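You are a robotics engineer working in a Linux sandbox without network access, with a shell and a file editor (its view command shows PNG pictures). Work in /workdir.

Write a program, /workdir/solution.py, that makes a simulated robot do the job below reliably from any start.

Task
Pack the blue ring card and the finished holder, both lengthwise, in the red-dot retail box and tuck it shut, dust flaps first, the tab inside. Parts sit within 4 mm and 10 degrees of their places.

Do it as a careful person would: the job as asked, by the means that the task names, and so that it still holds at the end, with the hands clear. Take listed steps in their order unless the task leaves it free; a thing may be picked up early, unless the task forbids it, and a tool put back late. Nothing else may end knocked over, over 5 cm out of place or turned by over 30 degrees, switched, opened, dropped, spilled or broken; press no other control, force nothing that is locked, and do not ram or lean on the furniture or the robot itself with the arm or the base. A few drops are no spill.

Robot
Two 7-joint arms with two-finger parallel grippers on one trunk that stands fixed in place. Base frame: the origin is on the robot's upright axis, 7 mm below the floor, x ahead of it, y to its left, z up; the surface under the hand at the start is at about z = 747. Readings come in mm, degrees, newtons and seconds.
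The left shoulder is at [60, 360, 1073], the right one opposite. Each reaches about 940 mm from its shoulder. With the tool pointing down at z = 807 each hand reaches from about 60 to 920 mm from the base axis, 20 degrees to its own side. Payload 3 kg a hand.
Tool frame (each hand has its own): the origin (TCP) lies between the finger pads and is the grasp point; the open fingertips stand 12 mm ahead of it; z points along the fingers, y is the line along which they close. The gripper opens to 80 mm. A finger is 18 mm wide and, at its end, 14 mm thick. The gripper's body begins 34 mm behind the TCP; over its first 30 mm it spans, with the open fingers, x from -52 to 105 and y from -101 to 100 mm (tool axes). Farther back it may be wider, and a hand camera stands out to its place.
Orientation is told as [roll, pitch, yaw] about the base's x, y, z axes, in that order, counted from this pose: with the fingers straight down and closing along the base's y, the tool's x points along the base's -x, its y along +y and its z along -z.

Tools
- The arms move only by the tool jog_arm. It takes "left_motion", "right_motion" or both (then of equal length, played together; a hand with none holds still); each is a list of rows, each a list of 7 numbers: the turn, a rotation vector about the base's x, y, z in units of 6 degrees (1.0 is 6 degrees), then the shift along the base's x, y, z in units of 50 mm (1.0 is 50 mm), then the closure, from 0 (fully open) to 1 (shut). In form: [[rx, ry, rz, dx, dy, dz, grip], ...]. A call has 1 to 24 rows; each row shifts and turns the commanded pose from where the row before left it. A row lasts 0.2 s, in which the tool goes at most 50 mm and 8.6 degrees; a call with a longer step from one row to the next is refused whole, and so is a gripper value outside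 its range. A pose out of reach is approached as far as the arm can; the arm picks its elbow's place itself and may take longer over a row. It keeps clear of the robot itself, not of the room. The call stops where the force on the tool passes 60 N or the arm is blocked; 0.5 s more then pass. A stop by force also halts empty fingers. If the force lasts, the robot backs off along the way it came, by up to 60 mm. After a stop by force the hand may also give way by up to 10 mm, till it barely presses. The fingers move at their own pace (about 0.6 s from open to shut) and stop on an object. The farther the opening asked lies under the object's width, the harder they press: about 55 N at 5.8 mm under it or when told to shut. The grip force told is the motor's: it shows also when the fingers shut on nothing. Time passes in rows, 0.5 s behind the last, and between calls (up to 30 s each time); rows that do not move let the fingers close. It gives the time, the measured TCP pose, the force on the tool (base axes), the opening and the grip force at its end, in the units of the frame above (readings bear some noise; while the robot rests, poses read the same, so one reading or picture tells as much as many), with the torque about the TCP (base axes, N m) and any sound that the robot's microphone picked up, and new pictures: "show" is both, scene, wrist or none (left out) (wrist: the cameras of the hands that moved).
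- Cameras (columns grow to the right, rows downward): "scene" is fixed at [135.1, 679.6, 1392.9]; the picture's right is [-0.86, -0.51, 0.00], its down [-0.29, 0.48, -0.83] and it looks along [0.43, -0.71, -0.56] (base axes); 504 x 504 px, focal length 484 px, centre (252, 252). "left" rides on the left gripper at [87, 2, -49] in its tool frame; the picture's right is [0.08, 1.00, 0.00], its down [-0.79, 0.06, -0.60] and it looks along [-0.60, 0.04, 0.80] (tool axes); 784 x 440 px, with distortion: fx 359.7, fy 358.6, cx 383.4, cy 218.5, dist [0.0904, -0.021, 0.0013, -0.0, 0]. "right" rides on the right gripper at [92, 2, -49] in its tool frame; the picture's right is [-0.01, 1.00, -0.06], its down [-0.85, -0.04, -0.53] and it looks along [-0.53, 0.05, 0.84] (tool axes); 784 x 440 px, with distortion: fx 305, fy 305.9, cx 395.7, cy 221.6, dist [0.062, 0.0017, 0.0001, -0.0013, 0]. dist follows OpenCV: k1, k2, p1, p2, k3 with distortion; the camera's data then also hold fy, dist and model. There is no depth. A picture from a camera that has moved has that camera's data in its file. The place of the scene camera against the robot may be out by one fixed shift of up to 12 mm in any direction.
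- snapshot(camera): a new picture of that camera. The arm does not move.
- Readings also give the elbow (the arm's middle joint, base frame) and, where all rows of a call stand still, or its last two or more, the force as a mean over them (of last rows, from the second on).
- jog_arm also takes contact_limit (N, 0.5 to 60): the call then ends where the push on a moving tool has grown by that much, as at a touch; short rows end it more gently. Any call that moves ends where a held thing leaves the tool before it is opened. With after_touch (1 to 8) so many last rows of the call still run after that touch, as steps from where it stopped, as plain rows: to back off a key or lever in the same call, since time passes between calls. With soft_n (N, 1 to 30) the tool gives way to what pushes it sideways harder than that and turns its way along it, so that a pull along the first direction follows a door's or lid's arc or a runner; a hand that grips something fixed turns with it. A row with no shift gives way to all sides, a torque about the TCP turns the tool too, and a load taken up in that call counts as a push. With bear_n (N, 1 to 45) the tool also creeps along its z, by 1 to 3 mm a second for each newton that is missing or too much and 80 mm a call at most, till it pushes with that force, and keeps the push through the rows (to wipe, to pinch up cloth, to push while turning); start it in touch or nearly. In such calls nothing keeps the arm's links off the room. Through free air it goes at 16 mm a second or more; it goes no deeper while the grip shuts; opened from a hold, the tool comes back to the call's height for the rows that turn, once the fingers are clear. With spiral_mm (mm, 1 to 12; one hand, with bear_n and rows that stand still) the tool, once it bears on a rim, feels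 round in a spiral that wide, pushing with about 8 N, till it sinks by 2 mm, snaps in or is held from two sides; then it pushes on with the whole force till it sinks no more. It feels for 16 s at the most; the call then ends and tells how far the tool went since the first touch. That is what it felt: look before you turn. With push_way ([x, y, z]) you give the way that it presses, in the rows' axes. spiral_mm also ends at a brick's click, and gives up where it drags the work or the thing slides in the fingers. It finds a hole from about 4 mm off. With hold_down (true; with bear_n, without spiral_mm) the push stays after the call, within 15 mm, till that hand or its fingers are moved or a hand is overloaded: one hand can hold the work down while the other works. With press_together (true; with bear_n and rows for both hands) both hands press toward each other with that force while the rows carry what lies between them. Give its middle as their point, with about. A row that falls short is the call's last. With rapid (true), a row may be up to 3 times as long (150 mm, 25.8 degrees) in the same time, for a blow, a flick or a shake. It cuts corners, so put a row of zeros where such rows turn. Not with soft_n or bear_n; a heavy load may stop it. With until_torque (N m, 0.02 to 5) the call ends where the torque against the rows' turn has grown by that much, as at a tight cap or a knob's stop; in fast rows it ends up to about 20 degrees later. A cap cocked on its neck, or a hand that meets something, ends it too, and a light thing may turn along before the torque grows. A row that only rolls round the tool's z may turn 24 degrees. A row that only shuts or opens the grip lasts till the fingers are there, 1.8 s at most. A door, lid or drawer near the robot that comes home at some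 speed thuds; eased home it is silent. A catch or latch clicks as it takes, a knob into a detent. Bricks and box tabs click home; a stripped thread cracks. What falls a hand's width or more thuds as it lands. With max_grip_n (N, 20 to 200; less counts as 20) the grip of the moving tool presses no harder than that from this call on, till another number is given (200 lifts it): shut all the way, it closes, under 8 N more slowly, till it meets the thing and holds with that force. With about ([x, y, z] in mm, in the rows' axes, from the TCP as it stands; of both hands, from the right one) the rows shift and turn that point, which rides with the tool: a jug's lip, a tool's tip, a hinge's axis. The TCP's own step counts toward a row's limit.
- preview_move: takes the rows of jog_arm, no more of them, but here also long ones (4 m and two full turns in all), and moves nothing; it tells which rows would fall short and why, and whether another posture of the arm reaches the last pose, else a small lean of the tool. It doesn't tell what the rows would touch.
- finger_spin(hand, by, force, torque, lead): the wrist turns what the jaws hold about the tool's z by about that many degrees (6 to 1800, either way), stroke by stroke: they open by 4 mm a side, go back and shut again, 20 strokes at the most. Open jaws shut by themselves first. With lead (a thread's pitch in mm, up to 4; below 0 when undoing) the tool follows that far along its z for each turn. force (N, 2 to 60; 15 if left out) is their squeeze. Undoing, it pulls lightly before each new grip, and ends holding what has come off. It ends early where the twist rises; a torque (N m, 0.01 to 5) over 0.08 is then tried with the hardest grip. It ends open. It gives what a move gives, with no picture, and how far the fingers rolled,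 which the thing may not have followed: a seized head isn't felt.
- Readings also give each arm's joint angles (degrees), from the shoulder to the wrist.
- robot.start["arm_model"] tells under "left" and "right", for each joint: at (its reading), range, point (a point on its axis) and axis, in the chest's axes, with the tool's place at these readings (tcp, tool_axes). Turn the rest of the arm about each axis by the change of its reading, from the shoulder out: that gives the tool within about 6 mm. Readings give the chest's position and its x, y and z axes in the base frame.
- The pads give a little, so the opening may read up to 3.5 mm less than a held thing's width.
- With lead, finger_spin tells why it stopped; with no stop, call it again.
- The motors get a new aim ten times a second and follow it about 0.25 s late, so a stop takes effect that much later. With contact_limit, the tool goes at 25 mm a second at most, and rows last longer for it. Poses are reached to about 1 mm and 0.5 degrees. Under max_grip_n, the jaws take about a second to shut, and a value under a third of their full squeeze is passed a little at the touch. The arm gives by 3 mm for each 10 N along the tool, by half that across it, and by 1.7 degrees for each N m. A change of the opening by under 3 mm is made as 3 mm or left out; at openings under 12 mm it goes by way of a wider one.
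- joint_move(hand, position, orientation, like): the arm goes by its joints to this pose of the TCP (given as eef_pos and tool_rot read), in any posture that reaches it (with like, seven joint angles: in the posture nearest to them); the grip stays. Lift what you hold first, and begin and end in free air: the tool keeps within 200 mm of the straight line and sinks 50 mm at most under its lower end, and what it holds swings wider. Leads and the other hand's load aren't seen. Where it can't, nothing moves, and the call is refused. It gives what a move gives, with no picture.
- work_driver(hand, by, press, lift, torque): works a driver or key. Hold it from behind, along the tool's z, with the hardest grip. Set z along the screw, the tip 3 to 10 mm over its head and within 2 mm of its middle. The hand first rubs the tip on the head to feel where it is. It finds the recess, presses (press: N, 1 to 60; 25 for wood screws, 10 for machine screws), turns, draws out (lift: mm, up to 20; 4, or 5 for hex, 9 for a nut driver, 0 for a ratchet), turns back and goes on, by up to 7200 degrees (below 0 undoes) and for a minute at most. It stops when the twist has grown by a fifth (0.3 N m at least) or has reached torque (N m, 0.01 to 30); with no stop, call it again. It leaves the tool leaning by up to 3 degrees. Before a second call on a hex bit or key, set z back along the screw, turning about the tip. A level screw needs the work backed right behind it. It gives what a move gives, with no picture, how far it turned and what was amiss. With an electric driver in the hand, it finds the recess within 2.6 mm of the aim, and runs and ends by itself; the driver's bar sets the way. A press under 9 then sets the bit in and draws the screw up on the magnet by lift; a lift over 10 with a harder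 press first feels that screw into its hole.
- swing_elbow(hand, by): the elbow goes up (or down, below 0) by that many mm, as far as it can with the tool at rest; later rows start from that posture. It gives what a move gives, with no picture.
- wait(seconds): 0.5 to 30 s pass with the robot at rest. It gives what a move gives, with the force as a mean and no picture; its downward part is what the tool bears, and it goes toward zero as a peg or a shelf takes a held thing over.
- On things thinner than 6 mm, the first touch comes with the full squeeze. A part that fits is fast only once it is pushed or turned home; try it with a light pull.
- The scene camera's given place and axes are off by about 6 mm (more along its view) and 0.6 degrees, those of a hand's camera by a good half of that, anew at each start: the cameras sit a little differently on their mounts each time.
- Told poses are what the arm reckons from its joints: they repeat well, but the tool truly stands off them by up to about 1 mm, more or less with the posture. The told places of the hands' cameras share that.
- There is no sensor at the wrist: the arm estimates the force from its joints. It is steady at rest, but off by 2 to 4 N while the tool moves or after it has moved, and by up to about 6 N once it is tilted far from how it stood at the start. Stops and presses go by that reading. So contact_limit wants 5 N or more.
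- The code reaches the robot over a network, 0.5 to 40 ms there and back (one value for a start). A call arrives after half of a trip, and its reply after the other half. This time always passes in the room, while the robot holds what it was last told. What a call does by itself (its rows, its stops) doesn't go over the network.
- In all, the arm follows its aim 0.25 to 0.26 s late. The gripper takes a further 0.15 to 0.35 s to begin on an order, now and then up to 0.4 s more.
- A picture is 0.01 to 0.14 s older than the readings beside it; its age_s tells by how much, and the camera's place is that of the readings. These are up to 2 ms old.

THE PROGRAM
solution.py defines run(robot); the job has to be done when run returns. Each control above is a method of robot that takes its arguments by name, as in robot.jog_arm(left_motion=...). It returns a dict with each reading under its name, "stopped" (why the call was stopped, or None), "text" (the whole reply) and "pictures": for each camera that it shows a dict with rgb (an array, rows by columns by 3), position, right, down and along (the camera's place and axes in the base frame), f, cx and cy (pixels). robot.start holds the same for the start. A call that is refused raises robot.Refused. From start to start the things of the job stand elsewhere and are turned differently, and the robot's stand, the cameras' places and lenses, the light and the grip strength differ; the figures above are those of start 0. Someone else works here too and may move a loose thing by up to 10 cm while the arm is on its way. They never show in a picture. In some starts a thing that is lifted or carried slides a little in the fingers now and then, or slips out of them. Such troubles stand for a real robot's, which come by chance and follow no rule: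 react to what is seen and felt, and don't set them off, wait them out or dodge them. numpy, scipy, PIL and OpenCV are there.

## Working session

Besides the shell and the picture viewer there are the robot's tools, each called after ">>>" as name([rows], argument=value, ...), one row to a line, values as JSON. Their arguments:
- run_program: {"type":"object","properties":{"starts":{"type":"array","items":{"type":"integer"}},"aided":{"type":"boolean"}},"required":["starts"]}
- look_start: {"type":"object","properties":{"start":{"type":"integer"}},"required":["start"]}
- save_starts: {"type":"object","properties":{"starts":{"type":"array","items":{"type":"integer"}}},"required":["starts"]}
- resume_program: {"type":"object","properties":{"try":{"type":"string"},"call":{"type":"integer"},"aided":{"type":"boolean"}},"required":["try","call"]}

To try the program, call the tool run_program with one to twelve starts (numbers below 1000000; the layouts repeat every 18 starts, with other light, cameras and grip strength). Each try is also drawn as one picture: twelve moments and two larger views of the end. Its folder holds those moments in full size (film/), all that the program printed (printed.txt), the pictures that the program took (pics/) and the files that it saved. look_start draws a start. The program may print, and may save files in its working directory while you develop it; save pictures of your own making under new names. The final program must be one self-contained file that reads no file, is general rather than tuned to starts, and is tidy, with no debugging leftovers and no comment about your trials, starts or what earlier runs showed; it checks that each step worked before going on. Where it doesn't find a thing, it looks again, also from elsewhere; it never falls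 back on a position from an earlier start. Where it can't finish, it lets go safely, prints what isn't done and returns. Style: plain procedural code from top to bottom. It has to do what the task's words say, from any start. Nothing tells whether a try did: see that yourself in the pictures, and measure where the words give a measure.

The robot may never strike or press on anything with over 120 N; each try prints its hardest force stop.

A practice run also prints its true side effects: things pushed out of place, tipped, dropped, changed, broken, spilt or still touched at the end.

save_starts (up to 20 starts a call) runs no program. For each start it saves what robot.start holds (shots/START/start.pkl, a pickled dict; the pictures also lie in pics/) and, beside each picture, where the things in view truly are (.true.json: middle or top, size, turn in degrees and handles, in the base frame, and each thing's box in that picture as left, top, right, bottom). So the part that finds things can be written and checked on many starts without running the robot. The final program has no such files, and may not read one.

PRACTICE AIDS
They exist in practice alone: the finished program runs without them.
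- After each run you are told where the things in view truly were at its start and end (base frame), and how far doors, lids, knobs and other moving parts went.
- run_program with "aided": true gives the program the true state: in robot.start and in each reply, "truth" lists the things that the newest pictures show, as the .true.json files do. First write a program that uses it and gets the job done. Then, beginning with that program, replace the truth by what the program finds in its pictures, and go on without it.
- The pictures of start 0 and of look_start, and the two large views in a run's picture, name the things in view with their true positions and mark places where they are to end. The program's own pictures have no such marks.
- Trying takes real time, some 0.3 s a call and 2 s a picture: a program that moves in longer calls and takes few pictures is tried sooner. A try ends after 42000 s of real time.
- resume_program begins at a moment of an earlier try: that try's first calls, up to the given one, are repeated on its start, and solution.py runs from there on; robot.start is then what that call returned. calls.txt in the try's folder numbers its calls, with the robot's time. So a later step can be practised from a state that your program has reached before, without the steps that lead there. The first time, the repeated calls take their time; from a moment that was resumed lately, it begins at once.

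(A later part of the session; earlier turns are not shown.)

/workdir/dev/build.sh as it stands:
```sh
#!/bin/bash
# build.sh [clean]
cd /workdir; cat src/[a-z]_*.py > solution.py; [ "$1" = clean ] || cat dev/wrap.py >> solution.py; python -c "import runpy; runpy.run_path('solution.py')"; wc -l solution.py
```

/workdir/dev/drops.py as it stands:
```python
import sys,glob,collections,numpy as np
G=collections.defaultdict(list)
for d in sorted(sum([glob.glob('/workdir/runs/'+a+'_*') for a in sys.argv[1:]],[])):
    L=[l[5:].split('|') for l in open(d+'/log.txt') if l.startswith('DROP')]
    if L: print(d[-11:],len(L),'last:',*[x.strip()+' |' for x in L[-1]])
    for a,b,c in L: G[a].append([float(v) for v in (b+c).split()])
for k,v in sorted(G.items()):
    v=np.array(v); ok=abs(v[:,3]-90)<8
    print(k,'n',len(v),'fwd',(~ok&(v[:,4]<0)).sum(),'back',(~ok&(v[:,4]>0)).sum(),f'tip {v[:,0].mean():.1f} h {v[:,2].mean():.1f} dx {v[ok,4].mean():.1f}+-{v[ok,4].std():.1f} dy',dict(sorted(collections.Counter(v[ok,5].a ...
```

>>> run_program(starts=[2,31,39,44,47,25], aided=true)

```text
start 2: the program ran to its end; ended at 33 s after 20 calls; force stops 0; side effects: none; picture: runs/040_start2/film.png
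truly, at the start (base frame, mm): ring card middle [427.0, -253.0, 811.0], turned 88.0 degrees; finished holder middle [419.0, 149.0, 786.0], turned 7.0 degrees; red-dot retail box right dust flap middle [531.0, -134.0, 894.0], turned to 92.0 degrees (shut 0.0, open 90.0); red-dot retail box tuck tab middle [548.0, -52.0, 915.0], turned to 20.0 degrees (shut 90.0, open 22.0); red-dot retail box lid middle [547.0, -52.0, 897.0], turned to 100.0 degrees (shut 0.0, open 110.0); red-dot retail box left dust flap middle [537.0, 30.0, 894.0], turned to 92.0 degrees (shut 0.0, open 90.0); red-dot retail box middle [534.0, -52.0, 823.0], turned -92.0 degrees; packing pallet middle [494.0, -51.0, 775.0], turned -92.0 degrees; red-sealed box middle [718.0, 424.0, 816.0], turned -108.0 degrees; green-sealed box middle [663.0, 443.0, 816.0], turned -108.0 degrees; blue-sealed box middle [774.0, 408.0, 816.0], turned -108.0 degrees; orange-sealed box middle [828.0, 389.0, 816.0], turned -108.0 degrees; retail box leaflet middle [829.0, -66.0, 881.0], turned -101.0 degrees; ribbed foam stand middle [746.0, 417.0, 766.0], turned -108.0 degrees
truly, at the end (base frame, mm): ring card middle [427.0, -253.0, 811.0], turned 88.0 degrees; finished holder middle [370.0, -7.0, 764.0], turned -95.0 degrees; red-dot retail box lid middle [547.0, -52.0, 897.0], turned to 100.0 degrees (shut 0.0, open 110.0); red-dot retail box tuck tab middle [548.0, -52.0, 915.0], turned to 20.1 degrees (shut 90.0, open 22.0); red-dot retail box left dust flap middle [537.0, 30.0, 894.0], turned to 91.6 degrees (shut 0.0, open 90.0); red-dot retail box right dust flap middle [531.0, -134.0, 894.0], turned to 91.6 degrees (shut 0.0, open 90.0); red-dot retail box middle [534.0, -52.0, 823.0], turned -92.0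 degrees; packing pallet middle [494.0, -51.0, 775.0], turned -92.0 degrees; retail box leaflet middle [829.0, -66.0, 881.0], turned -101.0 degrees
truly, parts that move: red-dot retail box right dust flap turns from 0 (shut) to 90 (open) degrees: 92 at the start, 91.6 to 92 on the way, 91.6 at the end; red-dot retail box tuck tab turns from 90 (shut) to 22 (open) degrees: 20 at the start, 20 to 20.1 on the way, 20.1 at the end; red-dot retail box lid turns from 0 (shut) to 110 (open) degrees: 100 at the start, 100 to 100 on the way, 100 at the end; red-dot retail box left dust flap turns from 0 (shut) to 90 (open) degrees: 92 at the start, 91.6 to 92 on the way, 91.6 at the end

start 31: the program ran to its end; ended at 36 s after 21 calls; force stops 0; side effects: retail holder was dropped, not set down; picture: runs/040_start31/film.png
truly, at the start (base frame, mm): ring card middle [514.0, -159.0, 793.0], turned 93.0 degrees; finished holder middle [473.0, 236.0, 770.0], turned -172.0 degrees; red-dot retail box right dust flap middle [603.0, -38.0, 872.0], turned to 92.0 degrees (shut 0.0, open 90.0); red-dot retail box left dust flap middle [595.0, 116.0, 872.0], turned to 92.0 degrees (shut 0.0, open 90.0); red-dot retail box tuck tab middle [612.0, 39.0, 891.0], turned to 20.0 degrees (shut 90.0, open 22.0); red-dot retail box lid middle [611.0, 39.0, 874.0], turned to 100.0 degrees (shut 0.0, open 110.0); red-dot retail box middle [599.0, 39.0, 805.0], turned -87.0 degrees; green-sealed box middle [631.0, 544.0, 801.0], turned -102.0 degrees; red-sealed box middle [688.0, 530.0, 801.0], turned -102.0 degrees; packing pallet middle [561.0, 37.0, 759.0], turned -87.0 degrees; blue-sealed box middle [745.0, 520.0, 801.0], turned -102.0 degrees; orange-sealed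 box middle [801.0, 506.0, 801.0], turned -102.0 degrees; ribbed foam stand middle [716.0, 526.0, 751.0], turned -102.0 degrees; retail box leaflet middle [892.0, 47.0, 867.0], turned -83.0 degrees
truly, at the end (base frame, mm): ring card middle [514.0, -159.0, 793.0], turned 93.0 degrees; finished holder middle [441.0, 69.0, 748.0], turned -90.0 degrees; red-dot retail box lid middle [611.0, 39.0, 874.0], turned to 100.0 degrees (shut 0.0, open 110.0); red-dot retail box tuck tab middle [612.0, 39.0, 891.0], turned to 20.0 degrees (shut 90.0, open 22.0); red-dot retail box right dust flap middle [603.0, -38.0, 872.0], turned to 91.8 degrees (shut 0.0, open 90.0); red-dot retail box middle [599.0, 39.0, 805.0], turned -87.0 degrees; packing pallet middle [561.0, 37.0, 759.0], turned -87.0 degrees; retail box leaflet middle [892.0, 47.0, 867.0], turned -83.0 degrees
truly, parts that move: red-dot retail box right dust flap turns from 0 (shut) to 90 (open) degrees: 92 at the start, 91.8 to 92 on the way, 91.8 at the end; red-dot retail box left dust flap turns from 0 (shut) to 90 (open) degrees: 92 at the start, 91.8 to 92 on the way, 91.8 at the end; red-dot retail box tuck tab turns from 90 (shut) to 22 (open) degrees: 20 at the start, 20 to 20 on the way, 20 at the end; red-dot retail box lid turns from 0 (shut) to 110 (open) degrees: 100 at the start, 100 to 100 on the way, 100 at the end

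start 39: the program ran to its end; ended at 27 s after 14 calls; force stops 0; side effects: retail holder was dropped, not set down; picture: runs/040_start39/film.png
truly, at the start (base frame, mm): ring card middle [398.0, -226.0, 799.0], turned 93.0 degrees; finished holder middle [365.0, 147.0, 776.0], turned 170.0 degrees; red-dot retail box right dust flap middle [488.0, -106.0, 878.0], turned to 92.0 degrees (shut 0.0, open 90.0); red-dot retail box tuck tab middle [498.0, -27.0, 898.0], turned to 20.0 degrees (shut 90.0, open 22.0); red-dot retail box left dust flap middle [481.0, 50.0, 878.0], turned to 92.0 degrees (shut 0.0, open 90.0); red-dot retail box lid middle [497.0, -27.0, 881.0], turned to 100.0 degrees (shut 0.0, open 110.0); green-sealed box middle [624.0, 380.0, 808.0], turned -47.0 degrees; red-dot retail box middle [484.0, -28.0, 811.0], turned -87.0 degrees; red-sealed box middle [668.0, 418.0, 808.0], turned -47.0 degrees; retail box leaflet middle [736.0, -140.0, 873.0], turned -85.0 degrees; packing pallet middle [447.0, -30.0, 765.0], turned -87.0 degrees; blue-sealed box middle [708.0, 459.0, 808.0], turned -47.0 degrees; ribbed foam stand middle [687.0, 439.0, 757.0], turned -47.0 degrees
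truly, at the end (base frame, mm): ring card middle [398.0, -226.0, 799.0], turned 93.0 degrees; finished holder middle [325.0, 3.0, 755.0], turned -90.0 degrees; red-dot retail box lid middle [497.0, -27.0, 881.0], turned to 100.0 degrees (shut 0.0, open 110.0); red-dot retail box tuck tab middle [498.0, -27.0, 898.0], turned to 20.0 degrees (shut 90.0, open 22.0); red-dot retail box left dust flap middle [481.0, 49.0, 878.0], turned to 91.9 degrees (shut 0.0, open 90.0); red-dot retail box right dust flap middle [488.0, -106.0, 878.0], turned to 91.9 degrees (shut 0.0, open 90.0); red-dot retail box middle [484.0, -28.0, 811.0], turned -87.0 degrees; packing pallet middle [447.0, -30.0, 765.0], turned -87.0 degrees; retail box leaflet middle [736.0, -140.0, 873.0], turned -85.0 degrees
truly, parts that move: red-dot retail box right dust flap turns from 0 (shut) to 90 (open) degrees: 92 at the start, 91.9 to 92 on the way, 91.9 at the end; red-dot retail box tuck tab turns from 90 (shut) to 22 (open) degrees: 20 at the start, 20 to 20 on the way, 20 at the end; red-dot retail box left dust flap turns from 0 (shut) to 90 (open) degrees: 92 at the start, 91.9 to 92 on the way, 91.9 at the end; red-dot retail box lid turns from 0 (shut) to 110 (open) degrees: 100 at the start, 100 to 100 on the way, 100 at the end

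start 44: the program ran to its end; ended at 23 s after 13 calls; force stops 0; side effects: none; picture: runs/040_start44/film.png
truly, at the start (base frame, mm): ring card middle [485.0, -307.0, 793.0], turned 84.0 degrees; finished holder middle [524.0, 84.0, 768.0], turned -1.0 degrees; red-dot retail box left dust flap middle [613.0, -33.0, 876.0], turned to 92.0 degrees (shut 0.0, open 90.0); red-dot retail box right dust flap middle [597.0, -195.0, 876.0], turned to 92.0 degrees (shut 0.0, open 90.0); green-sealed box middle [699.0, 314.0, 798.0], turned -101.0 degrees; red-dot retail box tuck tab middle [619.0, -115.0, 897.0], turned to 20.0 degrees (shut 90.0, open 22.0); red-sealed box middle [756.0, 302.0, 798.0], turned -101.0 degrees; red-dot retail box lid middle [618.0, -115.0, 879.0], turned to 100.0 degrees (shut 0.0, open 110.0); blue-sealed box middle [813.0, 293.0, 798.0], turned -101.0 degrees; orange-sealed box middle [870.0, 280.0, 798.0], turned -101.0 degrees; ribbed foam stand middle [785.0, 298.0, 748.0], turned -101.0 degrees; red-dot retail box middle [604.0, -114.0, 805.0], turned -96.0 degrees; packing pallet middle [565.0, -110.0, 757.0], turned -96.0 degrees
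truly, at the end (base frame, mm): ring card middle [485.0, -307.0, 793.0], turned 84.0 degrees; finished holder middle [444.0, -58.0, 746.0], turned -99.0 degrees; red-dot retail box lid middle [618.0, -115.0, 879.0], turned to 100.0 degrees (shut 0.0, open 110.0); red-dot retail box tuck tab middle [619.0, -115.0, 897.0], turned to 20.0 degrees (shut 90.0, open 22.0); red-dot retail box right dust flap middle [597.0, -195.0, 876.0], turned to 91.9 degrees (shut 0.0, open 90.0); red-dot retail box middle [604.0, -114.0, 805.0], turned -96.0 degrees; packing pallet middle [565.0, -110.0, 757.0], turned -96.0 degrees; retail box leaflet middle [844.0, -183.0, 864.0], turned -97.0 degrees
truly, parts that move: red-dot retail box left dust flap turns from 0 (shut) to 90 (open) degrees: 92 at the start, 91.9 to 92 on the way, 91.9 at the end; red-dot retail box right dust flap turns from 0 (shut) to 90 (open) degrees: 92 at the start, 91.9 to 92 on the way, 91.9 at the end; red-dot retail box tuck tab turns from 90 (shut) to 22 (open) degrees: 20 at the start, 20 to 20 on the way, 20 at the end; red-dot retail box lid turns from 0 (shut) to 110 (open) degrees: 100 at the start, 100 to 100 on the way, 100 at the end

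start 47: the program ran to its end; ended at 92 s after 62 calls; force stops 0; side effects: retail holder was dropped, not set down; picture: runs/040_start47/film.png
truly, at the start (base frame, mm): ring card middle [492.0, -160.0, 807.0], turned 91.0 degrees; finished holder middle [475.0, 210.0, 785.0], turned 36.0 degrees; red-dot retail box right dust flap middle [585.0, -44.0, 885.0], turned to 92.0 degrees (shut 0.0, open 90.0); red-dot retail box left dust flap middle [583.0, 109.0, 885.0], turned to 92.0 degrees (shut 0.0, open 90.0); green-sealed box middle [649.0, 450.0, 816.0], turned -98.0 degrees; red-dot retail box tuck tab middle [597.0, 32.0, 904.0], turned to 20.0 degrees (shut 90.0, open 22.0); red-dot retail box lid middle [596.0, 32.0, 888.0], turned to 100.0 degrees (shut 0.0, open 110.0); red-sealed box middle [706.0, 440.0, 816.0], turned -98.0 degrees; red-dot retail box middle [583.0, 32.0, 819.0], turned -89.0 degrees; blue-sealed box middle [764.0, 434.0, 816.0], turned -98.0 degrees; ribbed foam stand middle [735.0, 438.0, 766.0], turned -98.0 degrees; packing pallet middle [546.0, 32.0, 774.0], turned -89.0 degrees; orange-sealed box middle [820.0, 424.0, 816.0], turned -98.0 degrees
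truly, at the end (base frame, mm): ring card middle [492.0, -160.0, 807.0], turned 91.0 degrees; finished holder middle [428.0, 67.0, 763.0], turned -92.0 degrees; red-dot retail box lid middle [596.0, 32.0, 888.0], turned to 100.0 degrees (shut 0.0, open 110.0); red-dot retail box tuck tab middle [597.0, 32.0, 904.0], turned to 20.3 degrees (shut 90.0, open 22.0); red-dot retail box left dust flap middle [583.0, 108.0, 885.0], turned to 90.3 degrees (shut 0.0, open 90.0); red-dot retail box right dust flap middle [585.0, -44.0, 885.0], turned to 90.3 degrees (shut 0.0, open 90.0); red-dot retail box middle [583.0, 32.0, 819.0], turned -89.0 degrees; packing pallet middle [546.0, 32.0, 774.0], turned -89.0 degrees; retail box leaflet middle [875.0, 32.0, 882.0], turned -80.0 degrees
truly, parts that move: red-dot retail box right dust flap turns from 0 (shut) to 90 (open) degrees: 92 at the start, 90.3 to 92 on the way, 90.3 at the end; red-dot retail box left dust flap turns from 0 (shut) to 90 (open) degrees: 92 at the start, 90.3 to 92 on the way, 90.3 at the end; red-dot retail box tuck tab turns from 90 (shut) to 22 (open) degrees: 20 at the start, 20 to 20.3 on the way, 20.3 at the end; red-dot retail box lid turns from 0 (shut) to 110 (open) degrees: 100 at the start, 100 to 100 on the way, 100 at the end

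start 25: the program ran to its end; ended at 23 s after 13 calls; force stops 0; side effects: none; picture: runs/040_start25/film.png
truly, at the start (base frame, mm): ring card middle [440.0, -191.0, 792.0], turned 89.0 degrees; finished holder middle [450.0, 192.0, 771.0], turned -91.0 degrees; red-dot retail box left dust flap middle [542.0, 78.0, 871.0], turned to 92.0 degrees (shut 0.0, open 90.0); red-dot retail box tuck tab middle [553.0, 0.0, 891.0], turned to 20.0 degrees (shut 90.0, open 22.0); red-dot retail box lid middle [553.0, 0.0, 874.0], turned to 100.0 degrees (shut 0.0, open 110.0); green-sealed box middle [653.0, 463.0, 801.0], turned -79.0 degrees; red-dot retail box middle [540.0, 0.0, 804.0], turned -91.0 degrees; red-sealed box middle [710.0, 472.0, 801.0], turned -79.0 degrees
truly, at the end (base frame, mm): ring card middle [440.0, -191.0, 792.0], turned 89.0 degrees; finished holder middle [383.0, 41.0, 748.0], turned -95.0 degrees; red-dot retail box lid middle [553.0, 0.0, 874.0], turned to 100.0 degrees (shut 0.0, open 110.0); red-dot retail box tuck tab middle [553.0, 0.0, 891.0], turned to 20.0 degrees (shut 90.0, open 22.0); red-dot retail box left dust flap middle [542.0, 78.0, 871.0], turned to 91.9 degrees (shut 0.0, open 90.0); red-dot retail box right dust flap middle [538.0, -77.0, 871.0], turned to 91.9 degrees (shut 0.0, open 90.0); red-dot retail box middle [540.0, 0.0, 804.0], turned -91.0 degrees; packing pallet middle [502.0, 1.0, 758.0], turned -91.0 degrees; retail box leaflet middle [826.0, 68.0, 866.0], turned -84.0 degrees
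truly, parts that move: red-dot retail box left dust flap turns from 0 (shut) to 90 (open) degrees: 92 at the start, 91.9 to 92 on the way, 91.9 at the end; red-dot retail box tuck tab turns from 90 (shut) to 22 (open) degrees: 20 at the start, 20 to 20 on the way, 20 at the end; red-dot retail box lid turns from 0 (shut) to 110 (open) degrees: 100 at the start, 100 to 100 on the way, 100 at the end; red-dot retail box right dust flap turns from 0 (shut) to 90 (open) degrees: 92 at the start, 91.9 to 92 on the way, 91.9 at the end
```

```bash
cd /workdir && python dev/drops.py 040
```

```text
/040_start2 2 last: -39 1.6 -4.5 12.5 45 -6 | 1.6 89 11 | 180 -30 0 -3 |
040_start25 1 last: -39 2.4 -4.5 12.5 45 -6 | 2.4 87 11 | 180 -31 -1 -4 |
040_start31 2 last: -39 2.4 -4.5 12.5 45 -6 | 2.7 87 10 | 180 -28 0 -3 |
040_start39 1 last: -39 0.8 -4.5 12.5 45 -6 | 1.0 89 10 | 180 -29 -1 -3 |
040_start44 1 last: -39 2.4 -4.5 12.5 45 -6 | 2.4 88 10 | 180 -31 0 -3 |
040_start47 8 last: -39 1.6 -4.5 12.5 45 -6 | 1.6 88 10 | 180 -29 0 -3 |
-39 0.8 -4.5 12.5 45 -6  n 5 fwd 1 back 0 tip 0.9 h 10.4 dx -0.2+-0.4 dy {0: 1, 1: 3}
-39 1.6 -4.5 12.5 45 -6  n 5 fwd 2 back 0 tip 1.6 h 10.2 dx -0.7+-0.5 dy {1: 3}
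-39 2.4 -4.5 12.5 45 -6  n 5 fwd 3 back 0 tip 2.5 h 10.2 dx 0.0+-1.0 dy {1: 1, 2: 1}
```

```bash
cd /workdir
dev/build.sh; (cat dev/x5_tail.py; echo "_V=[(-39,26,t,-4.5,12.5,45,-6) for t in [-0.5,-1.0,-1.5]]") >> solution.py
```

```text
976 solution.py
```

>>> run_program(starts=[39,44,25], aided=true)

```text
start 39: the program ran to its end; ended at 36 s after 21 calls; force stops 0; side effects: retail holder was dropped, not set down; picture: runs/041_start39/film.png
truly, at the start (base frame, mm): ring card middle [398.0, -226.0, 799.0], turned 93.0 degrees; finished holder middle [365.0, 147.0, 776.0], turned 170.0 degrees; red-dot retail box right dust flap middle [488.0, -106.0, 878.0], turned to 92.0 degrees (shut 0.0, open 90.0); red-dot retail box tuck tab middle [498.0, -27.0, 898.0], turned to 20.0 degrees (shut 90.0, open 22.0); red-dot retail box left dust flap middle [481.0, 50.0, 878.0], turned to 92.0 degrees (shut 0.0, open 90.0); red-dot retail box lid middle [497.0, -27.0, 881.0], turned to 100.0 degrees (shut 0.0, open 110.0); green-sealed box middle [624.0, 380.0, 808.0], turned -47.0 degrees; red-dot retail box middle [484.0, -28.0, 811.0], turned -87.0 degrees; red-sealed box middle [668.0, 418.0, 808.0], turned -47.0 degrees; retail box leaflet middle [736.0, -140.0, 873.0], turned -85.0 degrees; packing pallet middle [447.0, -30.0, 765.0], turned -87.0 degrees; blue-sealed box middle [708.0, 459.0, 808.0], turned -47.0 degrees; ribbed foam stand middle [687.0, 439.0, 757.0], turned -47.0 degrees
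truly, at the end (base frame, mm): ring card middle [398.0, -226.0, 799.0], turned 93.0 degrees; finished holder middle [384.0, 3.0, 755.0], turned -84.0 degrees; red-dot retail box lid middle [497.0, -27.0, 881.0], turned to 100.0 degrees (shut 0.0, open 110.0); red-dot retail box tuck tab middle [498.0, -27.0, 898.0], turned to 20.1 degrees (shut 90.0, open 22.0); red-dot retail box left dust flap middle [481.0, 49.0, 878.0], turned to 91.6 degrees (shut 0.0, open 90.0); red-dot retail box right dust flap middle [488.0, -105.0, 878.0], turned to 91.6 degrees (shut 0.0, open 90.0); red-dot retail box middle [484.0, -28.0, 811.0], turned -87.0 degrees; packing pallet middle [447.0, -30.0, 765.0], turned -87.0 degrees; retail box leaflet middle [736.0, -140.0, 873.0], turned -85.0 degrees
truly, parts that move: red-dot retail box right dust flap turns from 0 (shut) to 90 (open) degrees: 92 at the start, 91.6 to 92 on the way, 91.6 at the end; red-dot retail box tuck tab turns from 90 (shut) to 22 (open) degrees: 20 at the start, 20 to 20.1 on the way, 20.1 at the end; red-dot retail box left dust flap turns from 0 (shut) to 90 (open) degrees: 92 at the start, 91.6 to 92 on the way, 91.6 at the end; red-dot retail box lid turns from 0 (shut) to 110 (open) degrees: 100 at the start, 100 to 100 on the way, 100 at the end

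start 44: the program ran to its end; ended at 153 s after 111 calls; force stops 0; side effects: retail holder was dropped, not set down; picture: runs/041_start44/film.png
truly, at the start (base frame, mm): ring card middle [485.0, -307.0, 793.0], turned 84.0 degrees; finished holder middle [524.0, 84.0, 768.0], turned -1.0 degrees; red-dot retail box left dust flap middle [613.0, -33.0, 876.0], turned to 92.0 degrees (shut 0.0, open 90.0); red-dot retail box right dust flap middle [597.0, -195.0, 876.0], turned to 92.0 degrees (shut 0.0, open 90.0); green-sealed box middle [699.0, 314.0, 798.0], turned -101.0 degrees; red-dot retail box tuck tab middle [619.0, -115.0, 897.0], turned to 20.0 degrees (shut 90.0, open 22.0); red-sealed box middle [756.0, 302.0, 798.0], turned -101.0 degrees; red-dot retail box lid middle [618.0, -115.0, 879.0], turned to 100.0 degrees (shut 0.0, open 110.0); blue-sealed box middle [813.0, 293.0, 798.0], turned -101.0 degrees; orange-sealed box middle [870.0, 280.0, 798.0], turned -101.0 degrees; ribbed foam stand middle [785.0, 298.0, 748.0], turned -101.0 degrees; red-dot retail box middle [604.0, -114.0, 805.0], turned -96.0 degrees; packing pallet middle [565.0, -110.0, 757.0], turned -96.0 degrees
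truly, at the end (base frame, mm): ring card middle [485.0, -307.0, 793.0], turned 84.0 degrees; finished holder middle [445.0, -59.0, 746.0], turned -99.0 degrees; red-dot retail box lid middle [618.0, -115.0, 879.0], turned to 100.1 degrees (shut 0.0, open 110.0); red-dot retail box tuck tab middle [619.0, -115.0, 897.0], turned to 20.6 degrees (shut 90.0, open 22.0); red-dot retail box left dust flap middle [613.0, -33.0, 876.0], turned to 88.7 degrees (shut 0.0, open 90.0); red-dot retail box right dust flap middle [597.0, -195.0, 876.0], turned to 88.7 degrees (shut 0.0, open 90.0); red-dot retail box middle [604.0, -114.0, 805.0], turned -96.0 degrees; packing pallet middle [565.0, -110.0, 757.0], turned -96.0 degrees; retail box leaflet middle [844.0, -183.0, 864.0], turned -97.0 degrees
truly, parts that move: red-dot retail box left dust flap turns from 0 (shut) to 90 (open) degrees: 92 at the start, 88.7 to 92 on the way, 88.7 at the end; red-dot retail box right dust flap turns from 0 (shut) to 90 (open) degrees: 92 at the start, 88.7 to 92 on the way, 88.7 at the end; red-dot retail box tuck tab turns from 90 (shut) to 22 (open) degrees: 20 at the start, 20 to 20.6 on the way, 20.6 at the end; red-dot retail box lid turns from 0 (shut) to 110 (open) degrees: 100 at the start, 100 to 100.1 on the way, 100.1 at the end

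start 25: the program ran to its end; ended at 44 s after 27 calls; force stops 0; side effects: retail holder was dropped, not set down; picture: runs/041_start25/film.png
truly, at the start (base frame, mm): ring card middle [440.0, -191.0, 792.0], turned 89.0 degrees; finished holder middle [450.0, 192.0, 771.0], turned -91.0 degrees; red-dot retail box left dust flap middle [542.0, 78.0, 871.0], turned to 92.0 degrees (shut 0.0, open 90.0); red-dot retail box tuck tab middle [553.0, 0.0, 891.0], turned to 20.0 degrees (shut 90.0, open 22.0); red-dot retail box lid middle [553.0, 0.0, 874.0], turned to 100.0 degrees (shut 0.0, open 110.0); green-sealed box middle [653.0, 463.0, 801.0], turned -79.0 degrees; red-dot retail box middle [540.0, 0.0, 804.0], turned -91.0 degrees; red-sealed box middle [710.0, 472.0, 801.0], turned -79.0 degrees
truly, at the end (base frame, mm): ring card middle [440.0, -191.0, 792.0], turned 89.0 degrees; finished holder middle [386.0, 42.0, 748.0], turned -95.0 degrees; red-dot retail box lid middle [553.0, 0.0, 874.0], turned to 100.0 degrees (shut 0.0, open 110.0); red-dot retail box tuck tab middle [553.0, 0.0, 891.0], turned to 20.1 degrees (shut 90.0, open 22.0); red-dot retail box left dust flap middle [542.0, 78.0, 871.0], turned to 91.4 degrees (shut 0.0, open 90.0); red-dot retail box right dust flap middle [538.0, -77.0, 871.0], turned to 91.4 degrees (shut 0.0, open 90.0); red-dot retail box middle [540.0, 0.0, 804.0], turned -91.0 degrees; packing pallet middle [502.0, 1.0, 758.0], turned -91.0 degrees; retail box leaflet middle [826.0, 68.0, 866.0], turned -84.0 degrees
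truly, parts that move: red-dot retail box left dust flap turns from 0 (shut) to 90 (open) degrees: 92 at the start, 91.4 to 92 on the way, 91.4 at the end; red-dot retail box tuck tab turns from 90 (shut) to 22 (open) degrees: 20 at the start, 20 to 20.1 on the way, 20.1 at the end; red-dot retail box lid turns from 0 (shut) to 110 (open) degrees: 100 at the start, 100 to 100 on the way, 100 at the end; red-dot retail box right dust flap turns from 0 (shut) to 90 (open) degrees: 92 at the start, 91.4 to 92 on the way, 91.4 at the end
```

```bash
cd /workdir && python dev/drops.py 041
```

```text
041_start25 3 last: -39 -1.0 -4.5 12.5 45 -6 | -1.3 91 9 | 180 -28 0 -3 |
041_start39 2 last: -39 -1.0 -4.5 12.5 45 -6 | -1.1 92 10 | 0 29 0 3 |
041_start44 15 last: -39 -1.0 -4.5 12.5 45 -6 | -1.4 91 11 | 180 -29 -1 -3 |
-39 -0.5 -4.5 12.5 45 -6  n 7 fwd 0 back 0 tip -0.4 h 10.4 dx -0.1+-0.6 dy {-1: 5, 0: 2}
-39 -1.0 -4.5 12.5 45 -6  n 7 fwd 2 back 1 tip -1.1 h 12.0 dx 0.0+-0.0 dy {-2: 1, -1: 2, 0: 1}
-39 -1.5 -4.5 12.5 45 -6  n 6 fwd 0 back 0 tip -1.6 h 12.0 dx 0.0+-0.6 dy {-2: 2, -1: 2, 0: 2}
```

```bash
cd /workdir; cat > dev/st.sh <<'E'
#!/bin/bash
# state changes from the holder's drop on
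awk '/lower_into_box l/{f=1} f' /workdir/runs/$1/trace.txt | sed -E 's/^([0-9]+) [0-9.]+ ([a-z_]+) . .*box (t[0-9]+) \| card ([^ ]+ t[0-9]+).*holder ([^ ]+ t[0-9]+).*(lid [0-9]+).*/\1 \2 \3 c \4 h \5 \6/' | awk '{k=$3 $6 $9; if(k!=p) print; p=k} END{print}'
E
chmod +x dev/st.sh; for r in 033_start33 033_start32 035_start33 035_start43 035_start44 035_start39; do echo == $r; dev/st.sh $r | tail -12; done
```

```text
== 033_start33
193 lower_into_box t0 c 6.0,0.1,-9 t0 h -92.5,187.3,8 t90 lid 138
203 lower_into_box t0 c -1.0,-0.0,-9 t10 h -4.0,-0.1,-31 t98 lid 140
332 let_go t0 c -1.0,-0.0,-9 t10 h -4.0,-0.1,-31 t98 lid 138
== 033_start32
191 lower_into_box t0 c -1.0,0.1,-10 t9 h -92.0,184.9,4 t91 lid 139
195 pack t0 c -1.0,0.1,-10 t9 h -91.9,185.9,-6 t90 lid 139
197 pack t0 c -1.0,0.1,-10 t9 h -91.9,185.9,-37 t91 lid 139
240 bring_over_box t0 c -1.0,0.1,-10 t9 h -2.2,-1.8,122 t90 lid 139
252 bring_over_box t0 c 6.1,0.5,-9 t0 h -1.9,1.2,125 t90 lid 139
261 lower_into_box t0 c 6.1,0.5,-9 t0 h -4.2,-1.6,-34 t97 lid 140
267 let_go t0 c 6.1,0.5,-9 t0 h -4.2,-1.6,-34 t97 lid 140
== 035_start33
345 press_lid t3 c 7.0,-1.9,-10 t3 h -3.0,-1.1,-32 t87 lid 0
346 455.3 lid_angle l [405.2  55.8 951.9] [ -2.4   0.  -91.1] 56.3 [0.3 0.4 0.4] box t3 | card 8.0,-1.8,-10 t3 y-180 h-0 | holder -2.0,-1.0,-32 t87 y0 h8 | L1 R1 lid -0 tab 88   # [ 218  442 1347] [-55  32  96 140 -38  53 -22] [ 223 -265 1340] [  33   21   -6  136  102   55 -150]
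347 456.0 lid_angle l [405.3  55.6 952. ] [ -2.5   0.  -91.1] 56.3 [0.2 0.6 0.6] box t3 | card 7.0,-1.9,-10 t3 y-180 h-0 | holder -3.0,-1.1,-32 t87 y0 h8 | L1 R1 lid -0 tab 88   # [ 219  442 1346] [-55  32  96 140 -38  53 -22] [ 223 -265 1340] [  33   21   -6  136  102   55 -150]
349 457.7 lid_angle l [510.3  53.8 946.7] [ -2.5   0.  -91.1] 56.3 [ 1.4  0.9 -0.6] box t3 | card 8.0,-1.8,-10 t3 y-180 h-0 | holder -2.0,-1.0,-32 t87 y0 h8 | L1 R1 lid -0 tab 88   # [ 265  417 1321] [-38  35  76 123 -40  57 -30] [ 223 -265 1340] [  33   21   -6  136  102   55 -150]
350 458.4 lid_angle l [510.4  53.6 946.7] [ -2.5   0.  -91.1] 56.3 [ 1.5  0.7 -0.5] box t3 | card 8.0,-1.8,-10 t3 y-180 h-0 | holder -2.0,-1.0,-32 t87 y0 h8 | L1 R1 lid -0 tab 88   # [ 265  417 1321] [-38  35  76 123 -40  57 -30] [ 223 -265 1340] [  33   21   -6  136  102   55 -150]
352 463.4 release_box r [464.7 -31.  849. ] [ -0.1 -60.   89.2] 24.8 [ 0.3 -0.6 -1.9] box t0 | card 8.0,-1.8,-9 t0 y-180 h-0 | holder -1.0,-1.0,-31 t90 y-1 h7 | L1 R1 lid -0 tab 88   # [ 265  417 1321] [-38  35  76 123 -40  57 -30] [ 219 -265 1342] [  34   20   -6  137  104   53 -154]
354 467.4 release_box r [463.4 -92.9 932.7] [  0.  -60.   89.1] 44.8 [ 0.5 -0.5 -1.3] box t0 | card 3.0,-1.9,-9 t5 y-180 h-0 | holder -2.0,-1.0,-32 t91 y-1 h7 | L1 R1 lid -0 tab 88   # [ 265  417 1321] [-38  35  76 123 -40  57 -30] [ 154 -323 1384] [  30    3  -10  146   90   55 -143]
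355 469.3 let_go l [510.4  53.6 946.7] [ -2.5   0.  -91.1] 70.3 [ 1.7  0.3 -0.5] box t0 | card 3.0,-1.9,-9 t5 y-180 h-0 | holder -2.0,-1.0,-32 t91 y-1 h7 | L1 R1 lid -0 tab 88   # [ 265  417 1321] [-38  35  76 123 -40  57 -30] [ 154 -323 1384] [  30    4  -10  146   90   55 -143]
356 471.6 let_go l [ 511.8   53.2 1056.6] [ -2.5   0.  -91.1] 70.3 [ 1.3 -0.3 -0.8] box t0 | card 3.0,-1.9,-9 t5 y-180 h-0 | holder -2.0,-1.0,-32 t91 y-1 h7 | L1 R1 lid -0 tab 88   # [ 228  423 1346] [-48  31  91 117 -31  69 -35] [ 154 -323 1384] [  30    4  -10  146   90   55 -143]
357 473.6 let_go r [463.4 -92.6 932.7] [ -0.1 -60.   89.2] 58.8 [ 1.9 -0.3 -1. ] box t0 | card 3.0,-1.9,-9 t5 y-180 h-0 | holder -2.0,-1.0,-32 t91 y-1 h7 | L1 R1 lid -0 tab 88   # [ 228  423 1346] [-48  31  91 117 -31  69 -35] [ 154 -323 1384] [  30    4  -10  146   90   55 -143]
358 475.9 let_go r [ 462.1 -135.7 1018.3] [ -0.1 -59.9  89.2] 58.8 [ 1.2  0.8 -2.4] box t0 | card 3.0,-1.9,-9 t5 y-180 h-0 | holder -2.0,-1.0,-32 t91 y-1 h7 | L1 R1 lid -0 tab 88   # [ 228  423 1346] [-48  31  91 117 -31  69 -35] [  83 -368 1399] [  25  -11  -12  149   76   57 -130]
358 475.9 let_go r [ 462.1 -135.7 1018.3] [ -0.1 -59.9  89.2] 58.8 [ 1.2  0.8 -2.4] box t0 | card 3.0,-1.9,-9 t5 y-180 h-0 | holder -2.0,-1.0,-32 t91 y-1 h7 | L1 R1 lid -0 tab 88   # [ 228  423 1346] [-48  31  91 117 -31  69 -35] [  83 -368 1399] [  25  -11  -12  149   76   57 -130]
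== 035_start43
288 379.3 press_lid l [574.6  -1.1 919.5] [ -2.4  -0.1 -91.8] 56.2 [-0.3 -0.4 -2.3] box t2 | card 8.0,0.1,-9 t2 y-180 h0 | holder -0.0,1.0,-32 t84 y0 h8 | L1 R1 lid -0 tab 88   # [ 212  215 1323] [ 50  26 -17 107  11  50 -64] [ 263 -282 1317] [  23   27   -5  127   93   58 -147]
289 381.0 lid_angle l [476.2  13.7 941.7] [ -2.3  -0.1 -91.8] 56.2 [ 1.7 -0.4 -2.6] box t2 | card 7.0,0.1,-9 t2 y-180 h0 | holder -0.0,1.0,-32 t84 y0 h8 | L1 R1 lid -0 tab 88   # [ 155  264 1370] [ 55  10 -15 126   6  46 -56] [ 263 -282 1317] [  23   27   -5  127   93   58 -147]
290 381.7 lid_angle l [476.4  13.7 941.6] [ -2.4  -0.1 -91.8] 56.2 [ 1.7 -0.4 -2.6] box t2 | card 8.0,0.1,-9 t2 y-180 h0 | holder -0.0,1.0,-32 t84 y0 h8 | L1 R1 lid -0 tab 88   # [ 155  264 1370] [ 55  10 -15 126   6  46 -56] [ 263 -282 1317] [  23   27   -5  127   93   58 -147]
292 383.5 lid_angle l [580.8  10.4 936.2] [ -2.4   0.  -91.8] 56.2 [ 0.5 -0.5 -0.5] box t2 | card 8.0,0.1,-9 t2 y-180 h0 | holder -0.0,1.0,-32 t84 y0 h8 | L1 R1 lid -0 tab 88   # [ 209  222 1329] [ 50  24 -18 107  11  52 -65] [ 263 -282 1317] [  23   27   -5  127   93   58 -147]
293 384.3 lid_angle l [580.5  10.3 936.3] [ -2.4  -0.1 -91.8] 56.2 [ 0.6 -0.6 -0.7] box t2 | card 8.0,0.1,-9 t2 y-180 h0 | holder -0.0,1.0,-32 t84 y0 h8 | L1 R1 lid -0 tab 88   # [ 209  222 1329] [ 50  24 -18 107  11  52 -65] [ 263 -282 1317] [  23   27   -5  127   93   58 -147]
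295 389.3 release_box r [536.7 -77.  838.9] [  0.6 -60.1  87.9] 24.7 [2.2 0.2 1.3] box t0 | card 8.0,0.1,-9 t0 y-180 h-1 | holder -1.0,1.0,-32 t91 y0 h7 | L1 R1 lid -0 tab 88   # [ 209  222 1329] [ 50  24 -18 107  11  52 -65] [ 259 -282 1320] [  23   26   -5  128   95   57 -150]
297 393.2 release_box r [ 534.8 -138.1  922.9] [  0.7 -60.1  87.8] 44.7 [-0.2 -0.3  1. ] box t0 | card 8.0,0.1,-9 t0 y-180 h-1 | holder -1.0,1.0,-32 t90 y0 h7 | L1 R1 lid -0 tab 88   # [ 209  222 1329] [ 50  24 -18 107  11  52 -65] [ 203 -323 1364] [  19   12   -9  135   83   60 -142]
298 395.1 let_go l [580.5  10.3 936.3] [ -2.4  -0.1 -91.8] 70.2 [ 1.  -0.7 -0.2] box t0 | card 8.0,0.1,-9 t0 y-180 h-1 | holder -1.0,1.0,-32 t90 y0 h7 | L1 R1 lid -0 tab 88   # [ 209  222 1329] [ 50  24 -18 107  11  52 -65] [ 203 -323 1364] [  19   12   -9  135   83   60 -142]
299 397.5 let_go l [ 582.6   10.5 1046.2] [ -2.4   0.  -91.8] 70.2 [ 1.4 -1.7 -1.6] box t0 | card 8.0,0.1,-9 t0 y-180 h-1 | holder -1.0,1.0,-32 t90 y0 h7 | L1 R1 lid -0 tab 88   # [ 188  249 1352] [ 50  17 -18 100   7  66 -63] [ 203 -323 1364] [  19   12   -9  135   83   60 -142]
300 399.4 let_go r [ 534.9 -137.7  922.7] [  0.7 -60.1  87.9] 58.8 [-0.4 -0.6  1.2] box t0 | card 8.0,0.1,-9 t0 y-180 h-1 | holder -1.0,1.0,-32 t90 y0 h7 | L1 R1 lid -0 tab 88   # [ 188  250 1353] [ 50  17 -18 100   7  66 -63] [ 203 -323 1364] [  19   12   -9  135   83   60 -142]
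301 401.8 let_go r [ 534.1 -181.4 1007.4] [  0.8 -60.1  87.8] 58.8 [ 0.8 -2.7  0.8] box t0 | card 8.0,0.1,-9 t0 y-180 h-1 | holder -1.0,1.0,-32 t90 y0 h7 | L1 R1 lid -0 tab 88   # [ 188  250 1353] [ 50  17 -18 100   7  66 -63] [ 145 -353 1388] [  16    0  -12  137   72   65 -132]
301 401.8 let_go r [ 534.1 -181.4 1007.4] [  0.8 -60.1  87.8] 58.8 [ 0.8 -2.7  0.8] box t0 | card 8.0,0.1,-9 t0 y-180 h-1 | holder -1.0,1.0,-32 t90 y0 h7 | L1 R1 lid -0 tab 88   # [ 188  250 1353] [ 50  17 -18 100   7  66 -63] [ 145 -353 1388] [  16    0  -12  137   72   65 -132]
== 035_start44
281 369.7 press_lid l [ 634.4 -116.   881.6] [ -2.6   0.1 -95.3] 56.3 [ 0.5  2.  -0.5] box t2 | card 6.1,-0.5,-10 t2 y-180 h0 | holder -2.2,1.8,-34 t88 y0 h8 | L1 R1 lid -0 tab 88   # [ 295  183 1215] [ 35  50   6  71  -4  62 -54] [ 284 -324 1308] [  13   30  -10  122   84   65 -145]
282 371.4 press_lid l [ 638.5 -117.4  923.1] [ -2.6   0.1 -95.3] 56.3 [ 2.6  0.7 -1.8] box t2 | card 7.1,-0.4,-10 t2 y-180 h0 | holder -1.2,1.9,-34 t88 y0 h8 | L1 R1 lid -0 tab 88   # [ 291  186 1225] [ 35  48   6  68  -4  66 -54] [ 284 -324 1308] [  13   30  -10  122   84   65 -145]
283 373.1 lid_angle l [540.4 -95.5 945.4] [ -2.6   0.1 -95.3] 56.3 [ 0.2  1.2 -2.5] box t2 | card 7.1,-0.4,-10 t2 y-180 h0 | holder -1.2,1.9,-34 t88 y0 h8 | L1 R1 lid -0 tab 88   # [ 233  220 1312] [ 36  28   8  98  -3  56 -50] [ 284 -324 1308] [  13   30  -10  122   84   65 -145]
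284 373.8 lid_angle l [540.7 -95.3 945.4] [ -2.6   0.1 -95.3] 56.3 [ 0.3  1.2 -2.4] box t2 | card 7.1,-0.4,-10 t2 y-180 h0 | holder -1.2,1.9,-34 t88 y0 h8 | L1 R1 lid -0 tab 88   # [ 233  220 1312] [ 36  28   8  98  -3  56 -50] [ 284 -324 1308] [  13   30  -10  122   84   65 -145]
286 375.6 lid_angle l [ 644.9 -105.5  940.3] [ -2.7   0.2 -95.4] 56.3 [ 0.3  3.4 -0.9] box t2 | card 6.1,-0.5,-10 t2 y-180 h0 | holder -2.2,1.8,-34 t88 y0 h8 | L1 R1 lid -0 tab 88   # [ 290  192 1233] [ 35  46   5  68  -3  68 -56] [ 284 -324 1308] [  13   30  -10  122   84   65 -145]
289 381.5 release_box r [ 594.9 -194.8  843.9] [  0.7 -60.   83.9] 26.6 [ 0.7 -0.5  0.6] box t0 | card 7.1,-0.4,-9 t0 y-180 h0 | holder -1.2,1.9,-33 t90 y0 h7 | L1 R1 lid -0 tab 88   # [ 289  192 1234] [ 35  46   5  68  -3  68 -56] [ 281 -324 1311] [  13   29  -10  124   85   64 -148]
291 385.6 release_box r [ 588.9 -255.3  927.7] [  0.6 -60.   83.9] 44.5 [ 2.4 -3.4 -0.9] box t0 | card 7.1,-0.4,-9 t0 y-180 h0 | holder -1.2,1.9,-33 t90 y0 h7 | L1 R1 lid -0 tab 88   # [ 289  192 1234] [ 35  46   5  68  -3  68 -56] [ 230 -353 1352] [   9   17  -14  128   75   69 -140]
292 387.5 let_go l [ 644.7 -105.5  940.6] [ -2.6   0.1 -95.3] 70.3 [1.2 2.1 0.5] box t0 | card 7.1,-0.4,-9 t0 y-180 h0 | holder -1.2,1.9,-33 t90 y0 h7 | L1 R1 lid -0 tab 88   # [ 289  192 1234] [ 35  46   5  69  -3  68 -56] [ 230 -353 1352] [   9   17  -14  128   75   69 -140]
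293 389.8 let_go l [ 647.4 -105.8 1050.4] [ -2.6   0.1 -95.3] 70.3 [ 1.8  2.4 -1.6] box t0 | card 7.1,-0.4,-9 t0 y-180 h0 | holder -1.2,1.9,-33 t90 y0 h7 | L1 R1 lid -0 tab 88   # [ 283  195 1245] [ 35  44   6  56  -3  82 -56] [ 230 -353 1352] [   9   17  -14  128   75   69 -140]
294 391.6 let_go r [ 588.9 -255.2  928. ] [  0.5 -60.   84. ] 58.5 [ 1.9 -4.  -0.5] box t0 | card 7.1,-0.4,-9 t0 y-180 h0 | holder -1.2,1.9,-33 t90 y0 h7 | L1 R1 lid -0 tab 88   # [ 283  195 1245] [ 35  44   6  56  -3  82 -56] [ 230 -353 1352] [   9   17  -14  128   75   69 -140]
295 393.9 let_go r [ 584.8 -298.8 1012.6] [  0.6 -59.9  83.9] 58.5 [ 2.8 -0.1 -1.1] box t0 | card 7.1,-0.4,-9 t0 y-180 h0 | holder -1.2,1.9,-33 t90 y0 h7 | L1 R1 lid -0 tab 88   # [ 284  195 1245] [ 35  44   6  56  -3  82 -56] [ 180 -371 1376] [   6    7  -17  127   66   74 -132]
295 393.9 let_go r [ 584.8 -298.8 1012.6] [  0.6 -59.9  83.9] 58.5 [ 2.8 -0.1 -1.1] box t0 | card 7.1,-0.4,-9 t0 y-180 h0 | holder -1.2,1.9,-33 t90 y0 h7 | L1 R1 lid -0 tab 88   # [ 284  195 1245] [ 35  44   6  56  -3  82 -56] [ 180 -371 1376] [   6    7  -17  127   66   74 -132]
== 035_start39
289 379.6 press_lid l [520.9 -24.9 926.6] [ -2.7   0.  -87.5] 56.1 [-0.8 -0.5 -1. ] box t2 | card 0.1,2.0,-9 t6 y-180 h0 | holder -4.4,-6.8,-32 t99 y0 h7 | L1 R1 lid -0 tab 88   # [ 155  183 1330] [ 77  26 -40 113  23  52 -64] [ 232 -269 1335] [  37   23  -22  136   92   65 -150]
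290 381.3 lid_angle l [421.4 -17.3 949.3] [ -2.7   0.  -87.5] 56.1 [ 1.5 -1.3 -0.1] box t2 | card 0.1,2.0,-9 t6 y-180 h0 | holder -4.4,-6.8,-32 t99 y0 h7 | L1 R1 lid -0 tab 88   # [ 118  255 1377] [ 90   8 -44 130  11  46 -50] [ 232 -269 1335] [  37   23  -22  136   92   65 -150]
291 382.0 lid_angle l [421.5 -17.3 949.2] [ -2.8   0.  -87.5] 56.1 [ 1.4 -1.2  0. ] box t2 | card 0.1,2.0,-9 t6 y-180 h0 | holder -4.4,-6.8,-32 t99 y0 h7 | L1 R1 lid -0 tab 88   # [ 118  255 1377] [ 90   9 -44 130  11  46 -50] [ 232 -269 1335] [  37   23  -22  136   92   65 -150]
293 383.8 lid_angle l [526.4 -13.1 944.2] [ -2.8   0.1 -87.5] 56.1 [-1.  -0.7  2.2] box t2 | card 0.1,2.0,-9 t6 y-180 h0 | holder -4.4,-6.8,-32 t99 y0 h7 | L1 R1 lid -0 tab 88   # [ 152  191 1337] [ 78  24 -43 113  22  54 -64] [ 232 -269 1335] [  37   23  -22  136   92   65 -150]
294 384.5 lid_angle l [526.2 -13.3 944.4] [ -2.8   0.  -87.5] 56.1 [-1.1 -0.8  2.2] box t2 | card 0.1,2.0,-9 t6 y-180 h0 | holder -4.4,-6.8,-32 t99 y0 h7 | L1 R1 lid -0 tab 88   # [ 152  192 1337] [ 78  24 -43 113  22  53 -64] [ 232 -269 1335] [  37   23  -22  136   92   65 -150]
296 389.5 release_box r [ 487.7 -105.   845.9] [  0.4 -59.9  92.1] 25.1 [-1.2 -0.3 -1.1] box t0 | card 0.1,2.0,-9 t9 y-180 h-1 | holder -3.4,-6.8,-32 t102 y0 h7 | L1 R1 lid -0 tab 88   # [ 152  192 1337] [ 78  24 -43 113  22  53 -64] [ 229 -270 1338] [  37   22  -21  137   93   64 -153]
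298 393.5 release_box r [ 490.5 -166.6  930. ] [  0.5 -59.9  92. ] 44.9 [-1.5  0.5 -1. ] box t0 | card 0.1,2.0,-9 t9 y-180 h-1 | holder -3.4,-6.8,-32 t102 y0 h7 | L1 R1 lid -0 tab 88   # [ 152  192 1337] [ 78  24 -43 113  22  53 -64] [ 173 -330 1378] [  33    7  -26  142   78   65 -144]
299 395.5 let_go l [526.2 -13.3 944.5] [ -2.8   0.  -87.5] 70.0 [-0.8  0.9  1.4] box t0 | card 0.1,2.0,-9 t9 y-180 h-1 | holder -3.4,-6.8,-32 t102 y0 h7 | L1 R1 lid -0 tab 88   # [ 152  192 1337] [ 78  24 -43 113  22  53 -64] [ 173 -330 1378] [  33    7  -26  142   78   65 -144]
300 397.8 let_go l [ 528.8  -12.9 1054.5] [ -2.7   0.  -87.5] 70.0 [-0.3  0.2 -1.7] box t0 | card 0.1,2.0,-9 t9 y-180 h-1 | holder -3.4,-6.8,-32 t102 y0 h7 | L1 R1 lid -0 tab 88   # [ 140  233 1363] [ 82  15 -47 106  14  66 -58] [ 173 -330 1378] [  33    7  -26  142   78   65 -144]
301 399.5 let_go r [ 490.2 -166.2  930.2] [  0.4 -59.9  92.1] 59.1 [-1.5  0.4 -0.9] box t0 | card 0.1,2.0,-9 t9 y-180 h-1 | holder -3.4,-6.8,-32 t102 y0 h7 | L1 R1 lid -0 tab 88   # [ 140  233 1363] [ 82  15 -47 106  14  66 -58] [ 173 -330 1378] [  33    7  -26  142   78   65 -144]
302 401.8 let_go r [ 491.4 -209.8 1015.5] [  0.4 -59.9  92.1] 59.1 [-0.7  0.2 -1. ] box t0 | card 0.1,2.0,-9 t9 y-180 h-1 | holder -3.4,-6.8,-32 t102 y0 h7 | L1 R1 lid -0 tab 88   # [ 140  233 1363] [ 81  15 -47 106  14  66 -58] [ 111 -377 1395] [  29   -6  -29  143   65   68 -132]
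302 401.8 let_go r [ 491.4 -209.8 1015.5] [  0.4 -59.9  92.1] 59.1 [-0.7  0.2 -1. ] box t0 | card 0.1,2.0,-9 t9 y-180 h-1 | holder -3.4,-6.8,-32 t102 y0 h7 | L1 R1 lid -0 tab 88   # [ 140  233 1363] [ 81  15 -47 106  14  66 -58] [ 111 -377 1395] [  29   -6  -29  143   65   68 -132]
```

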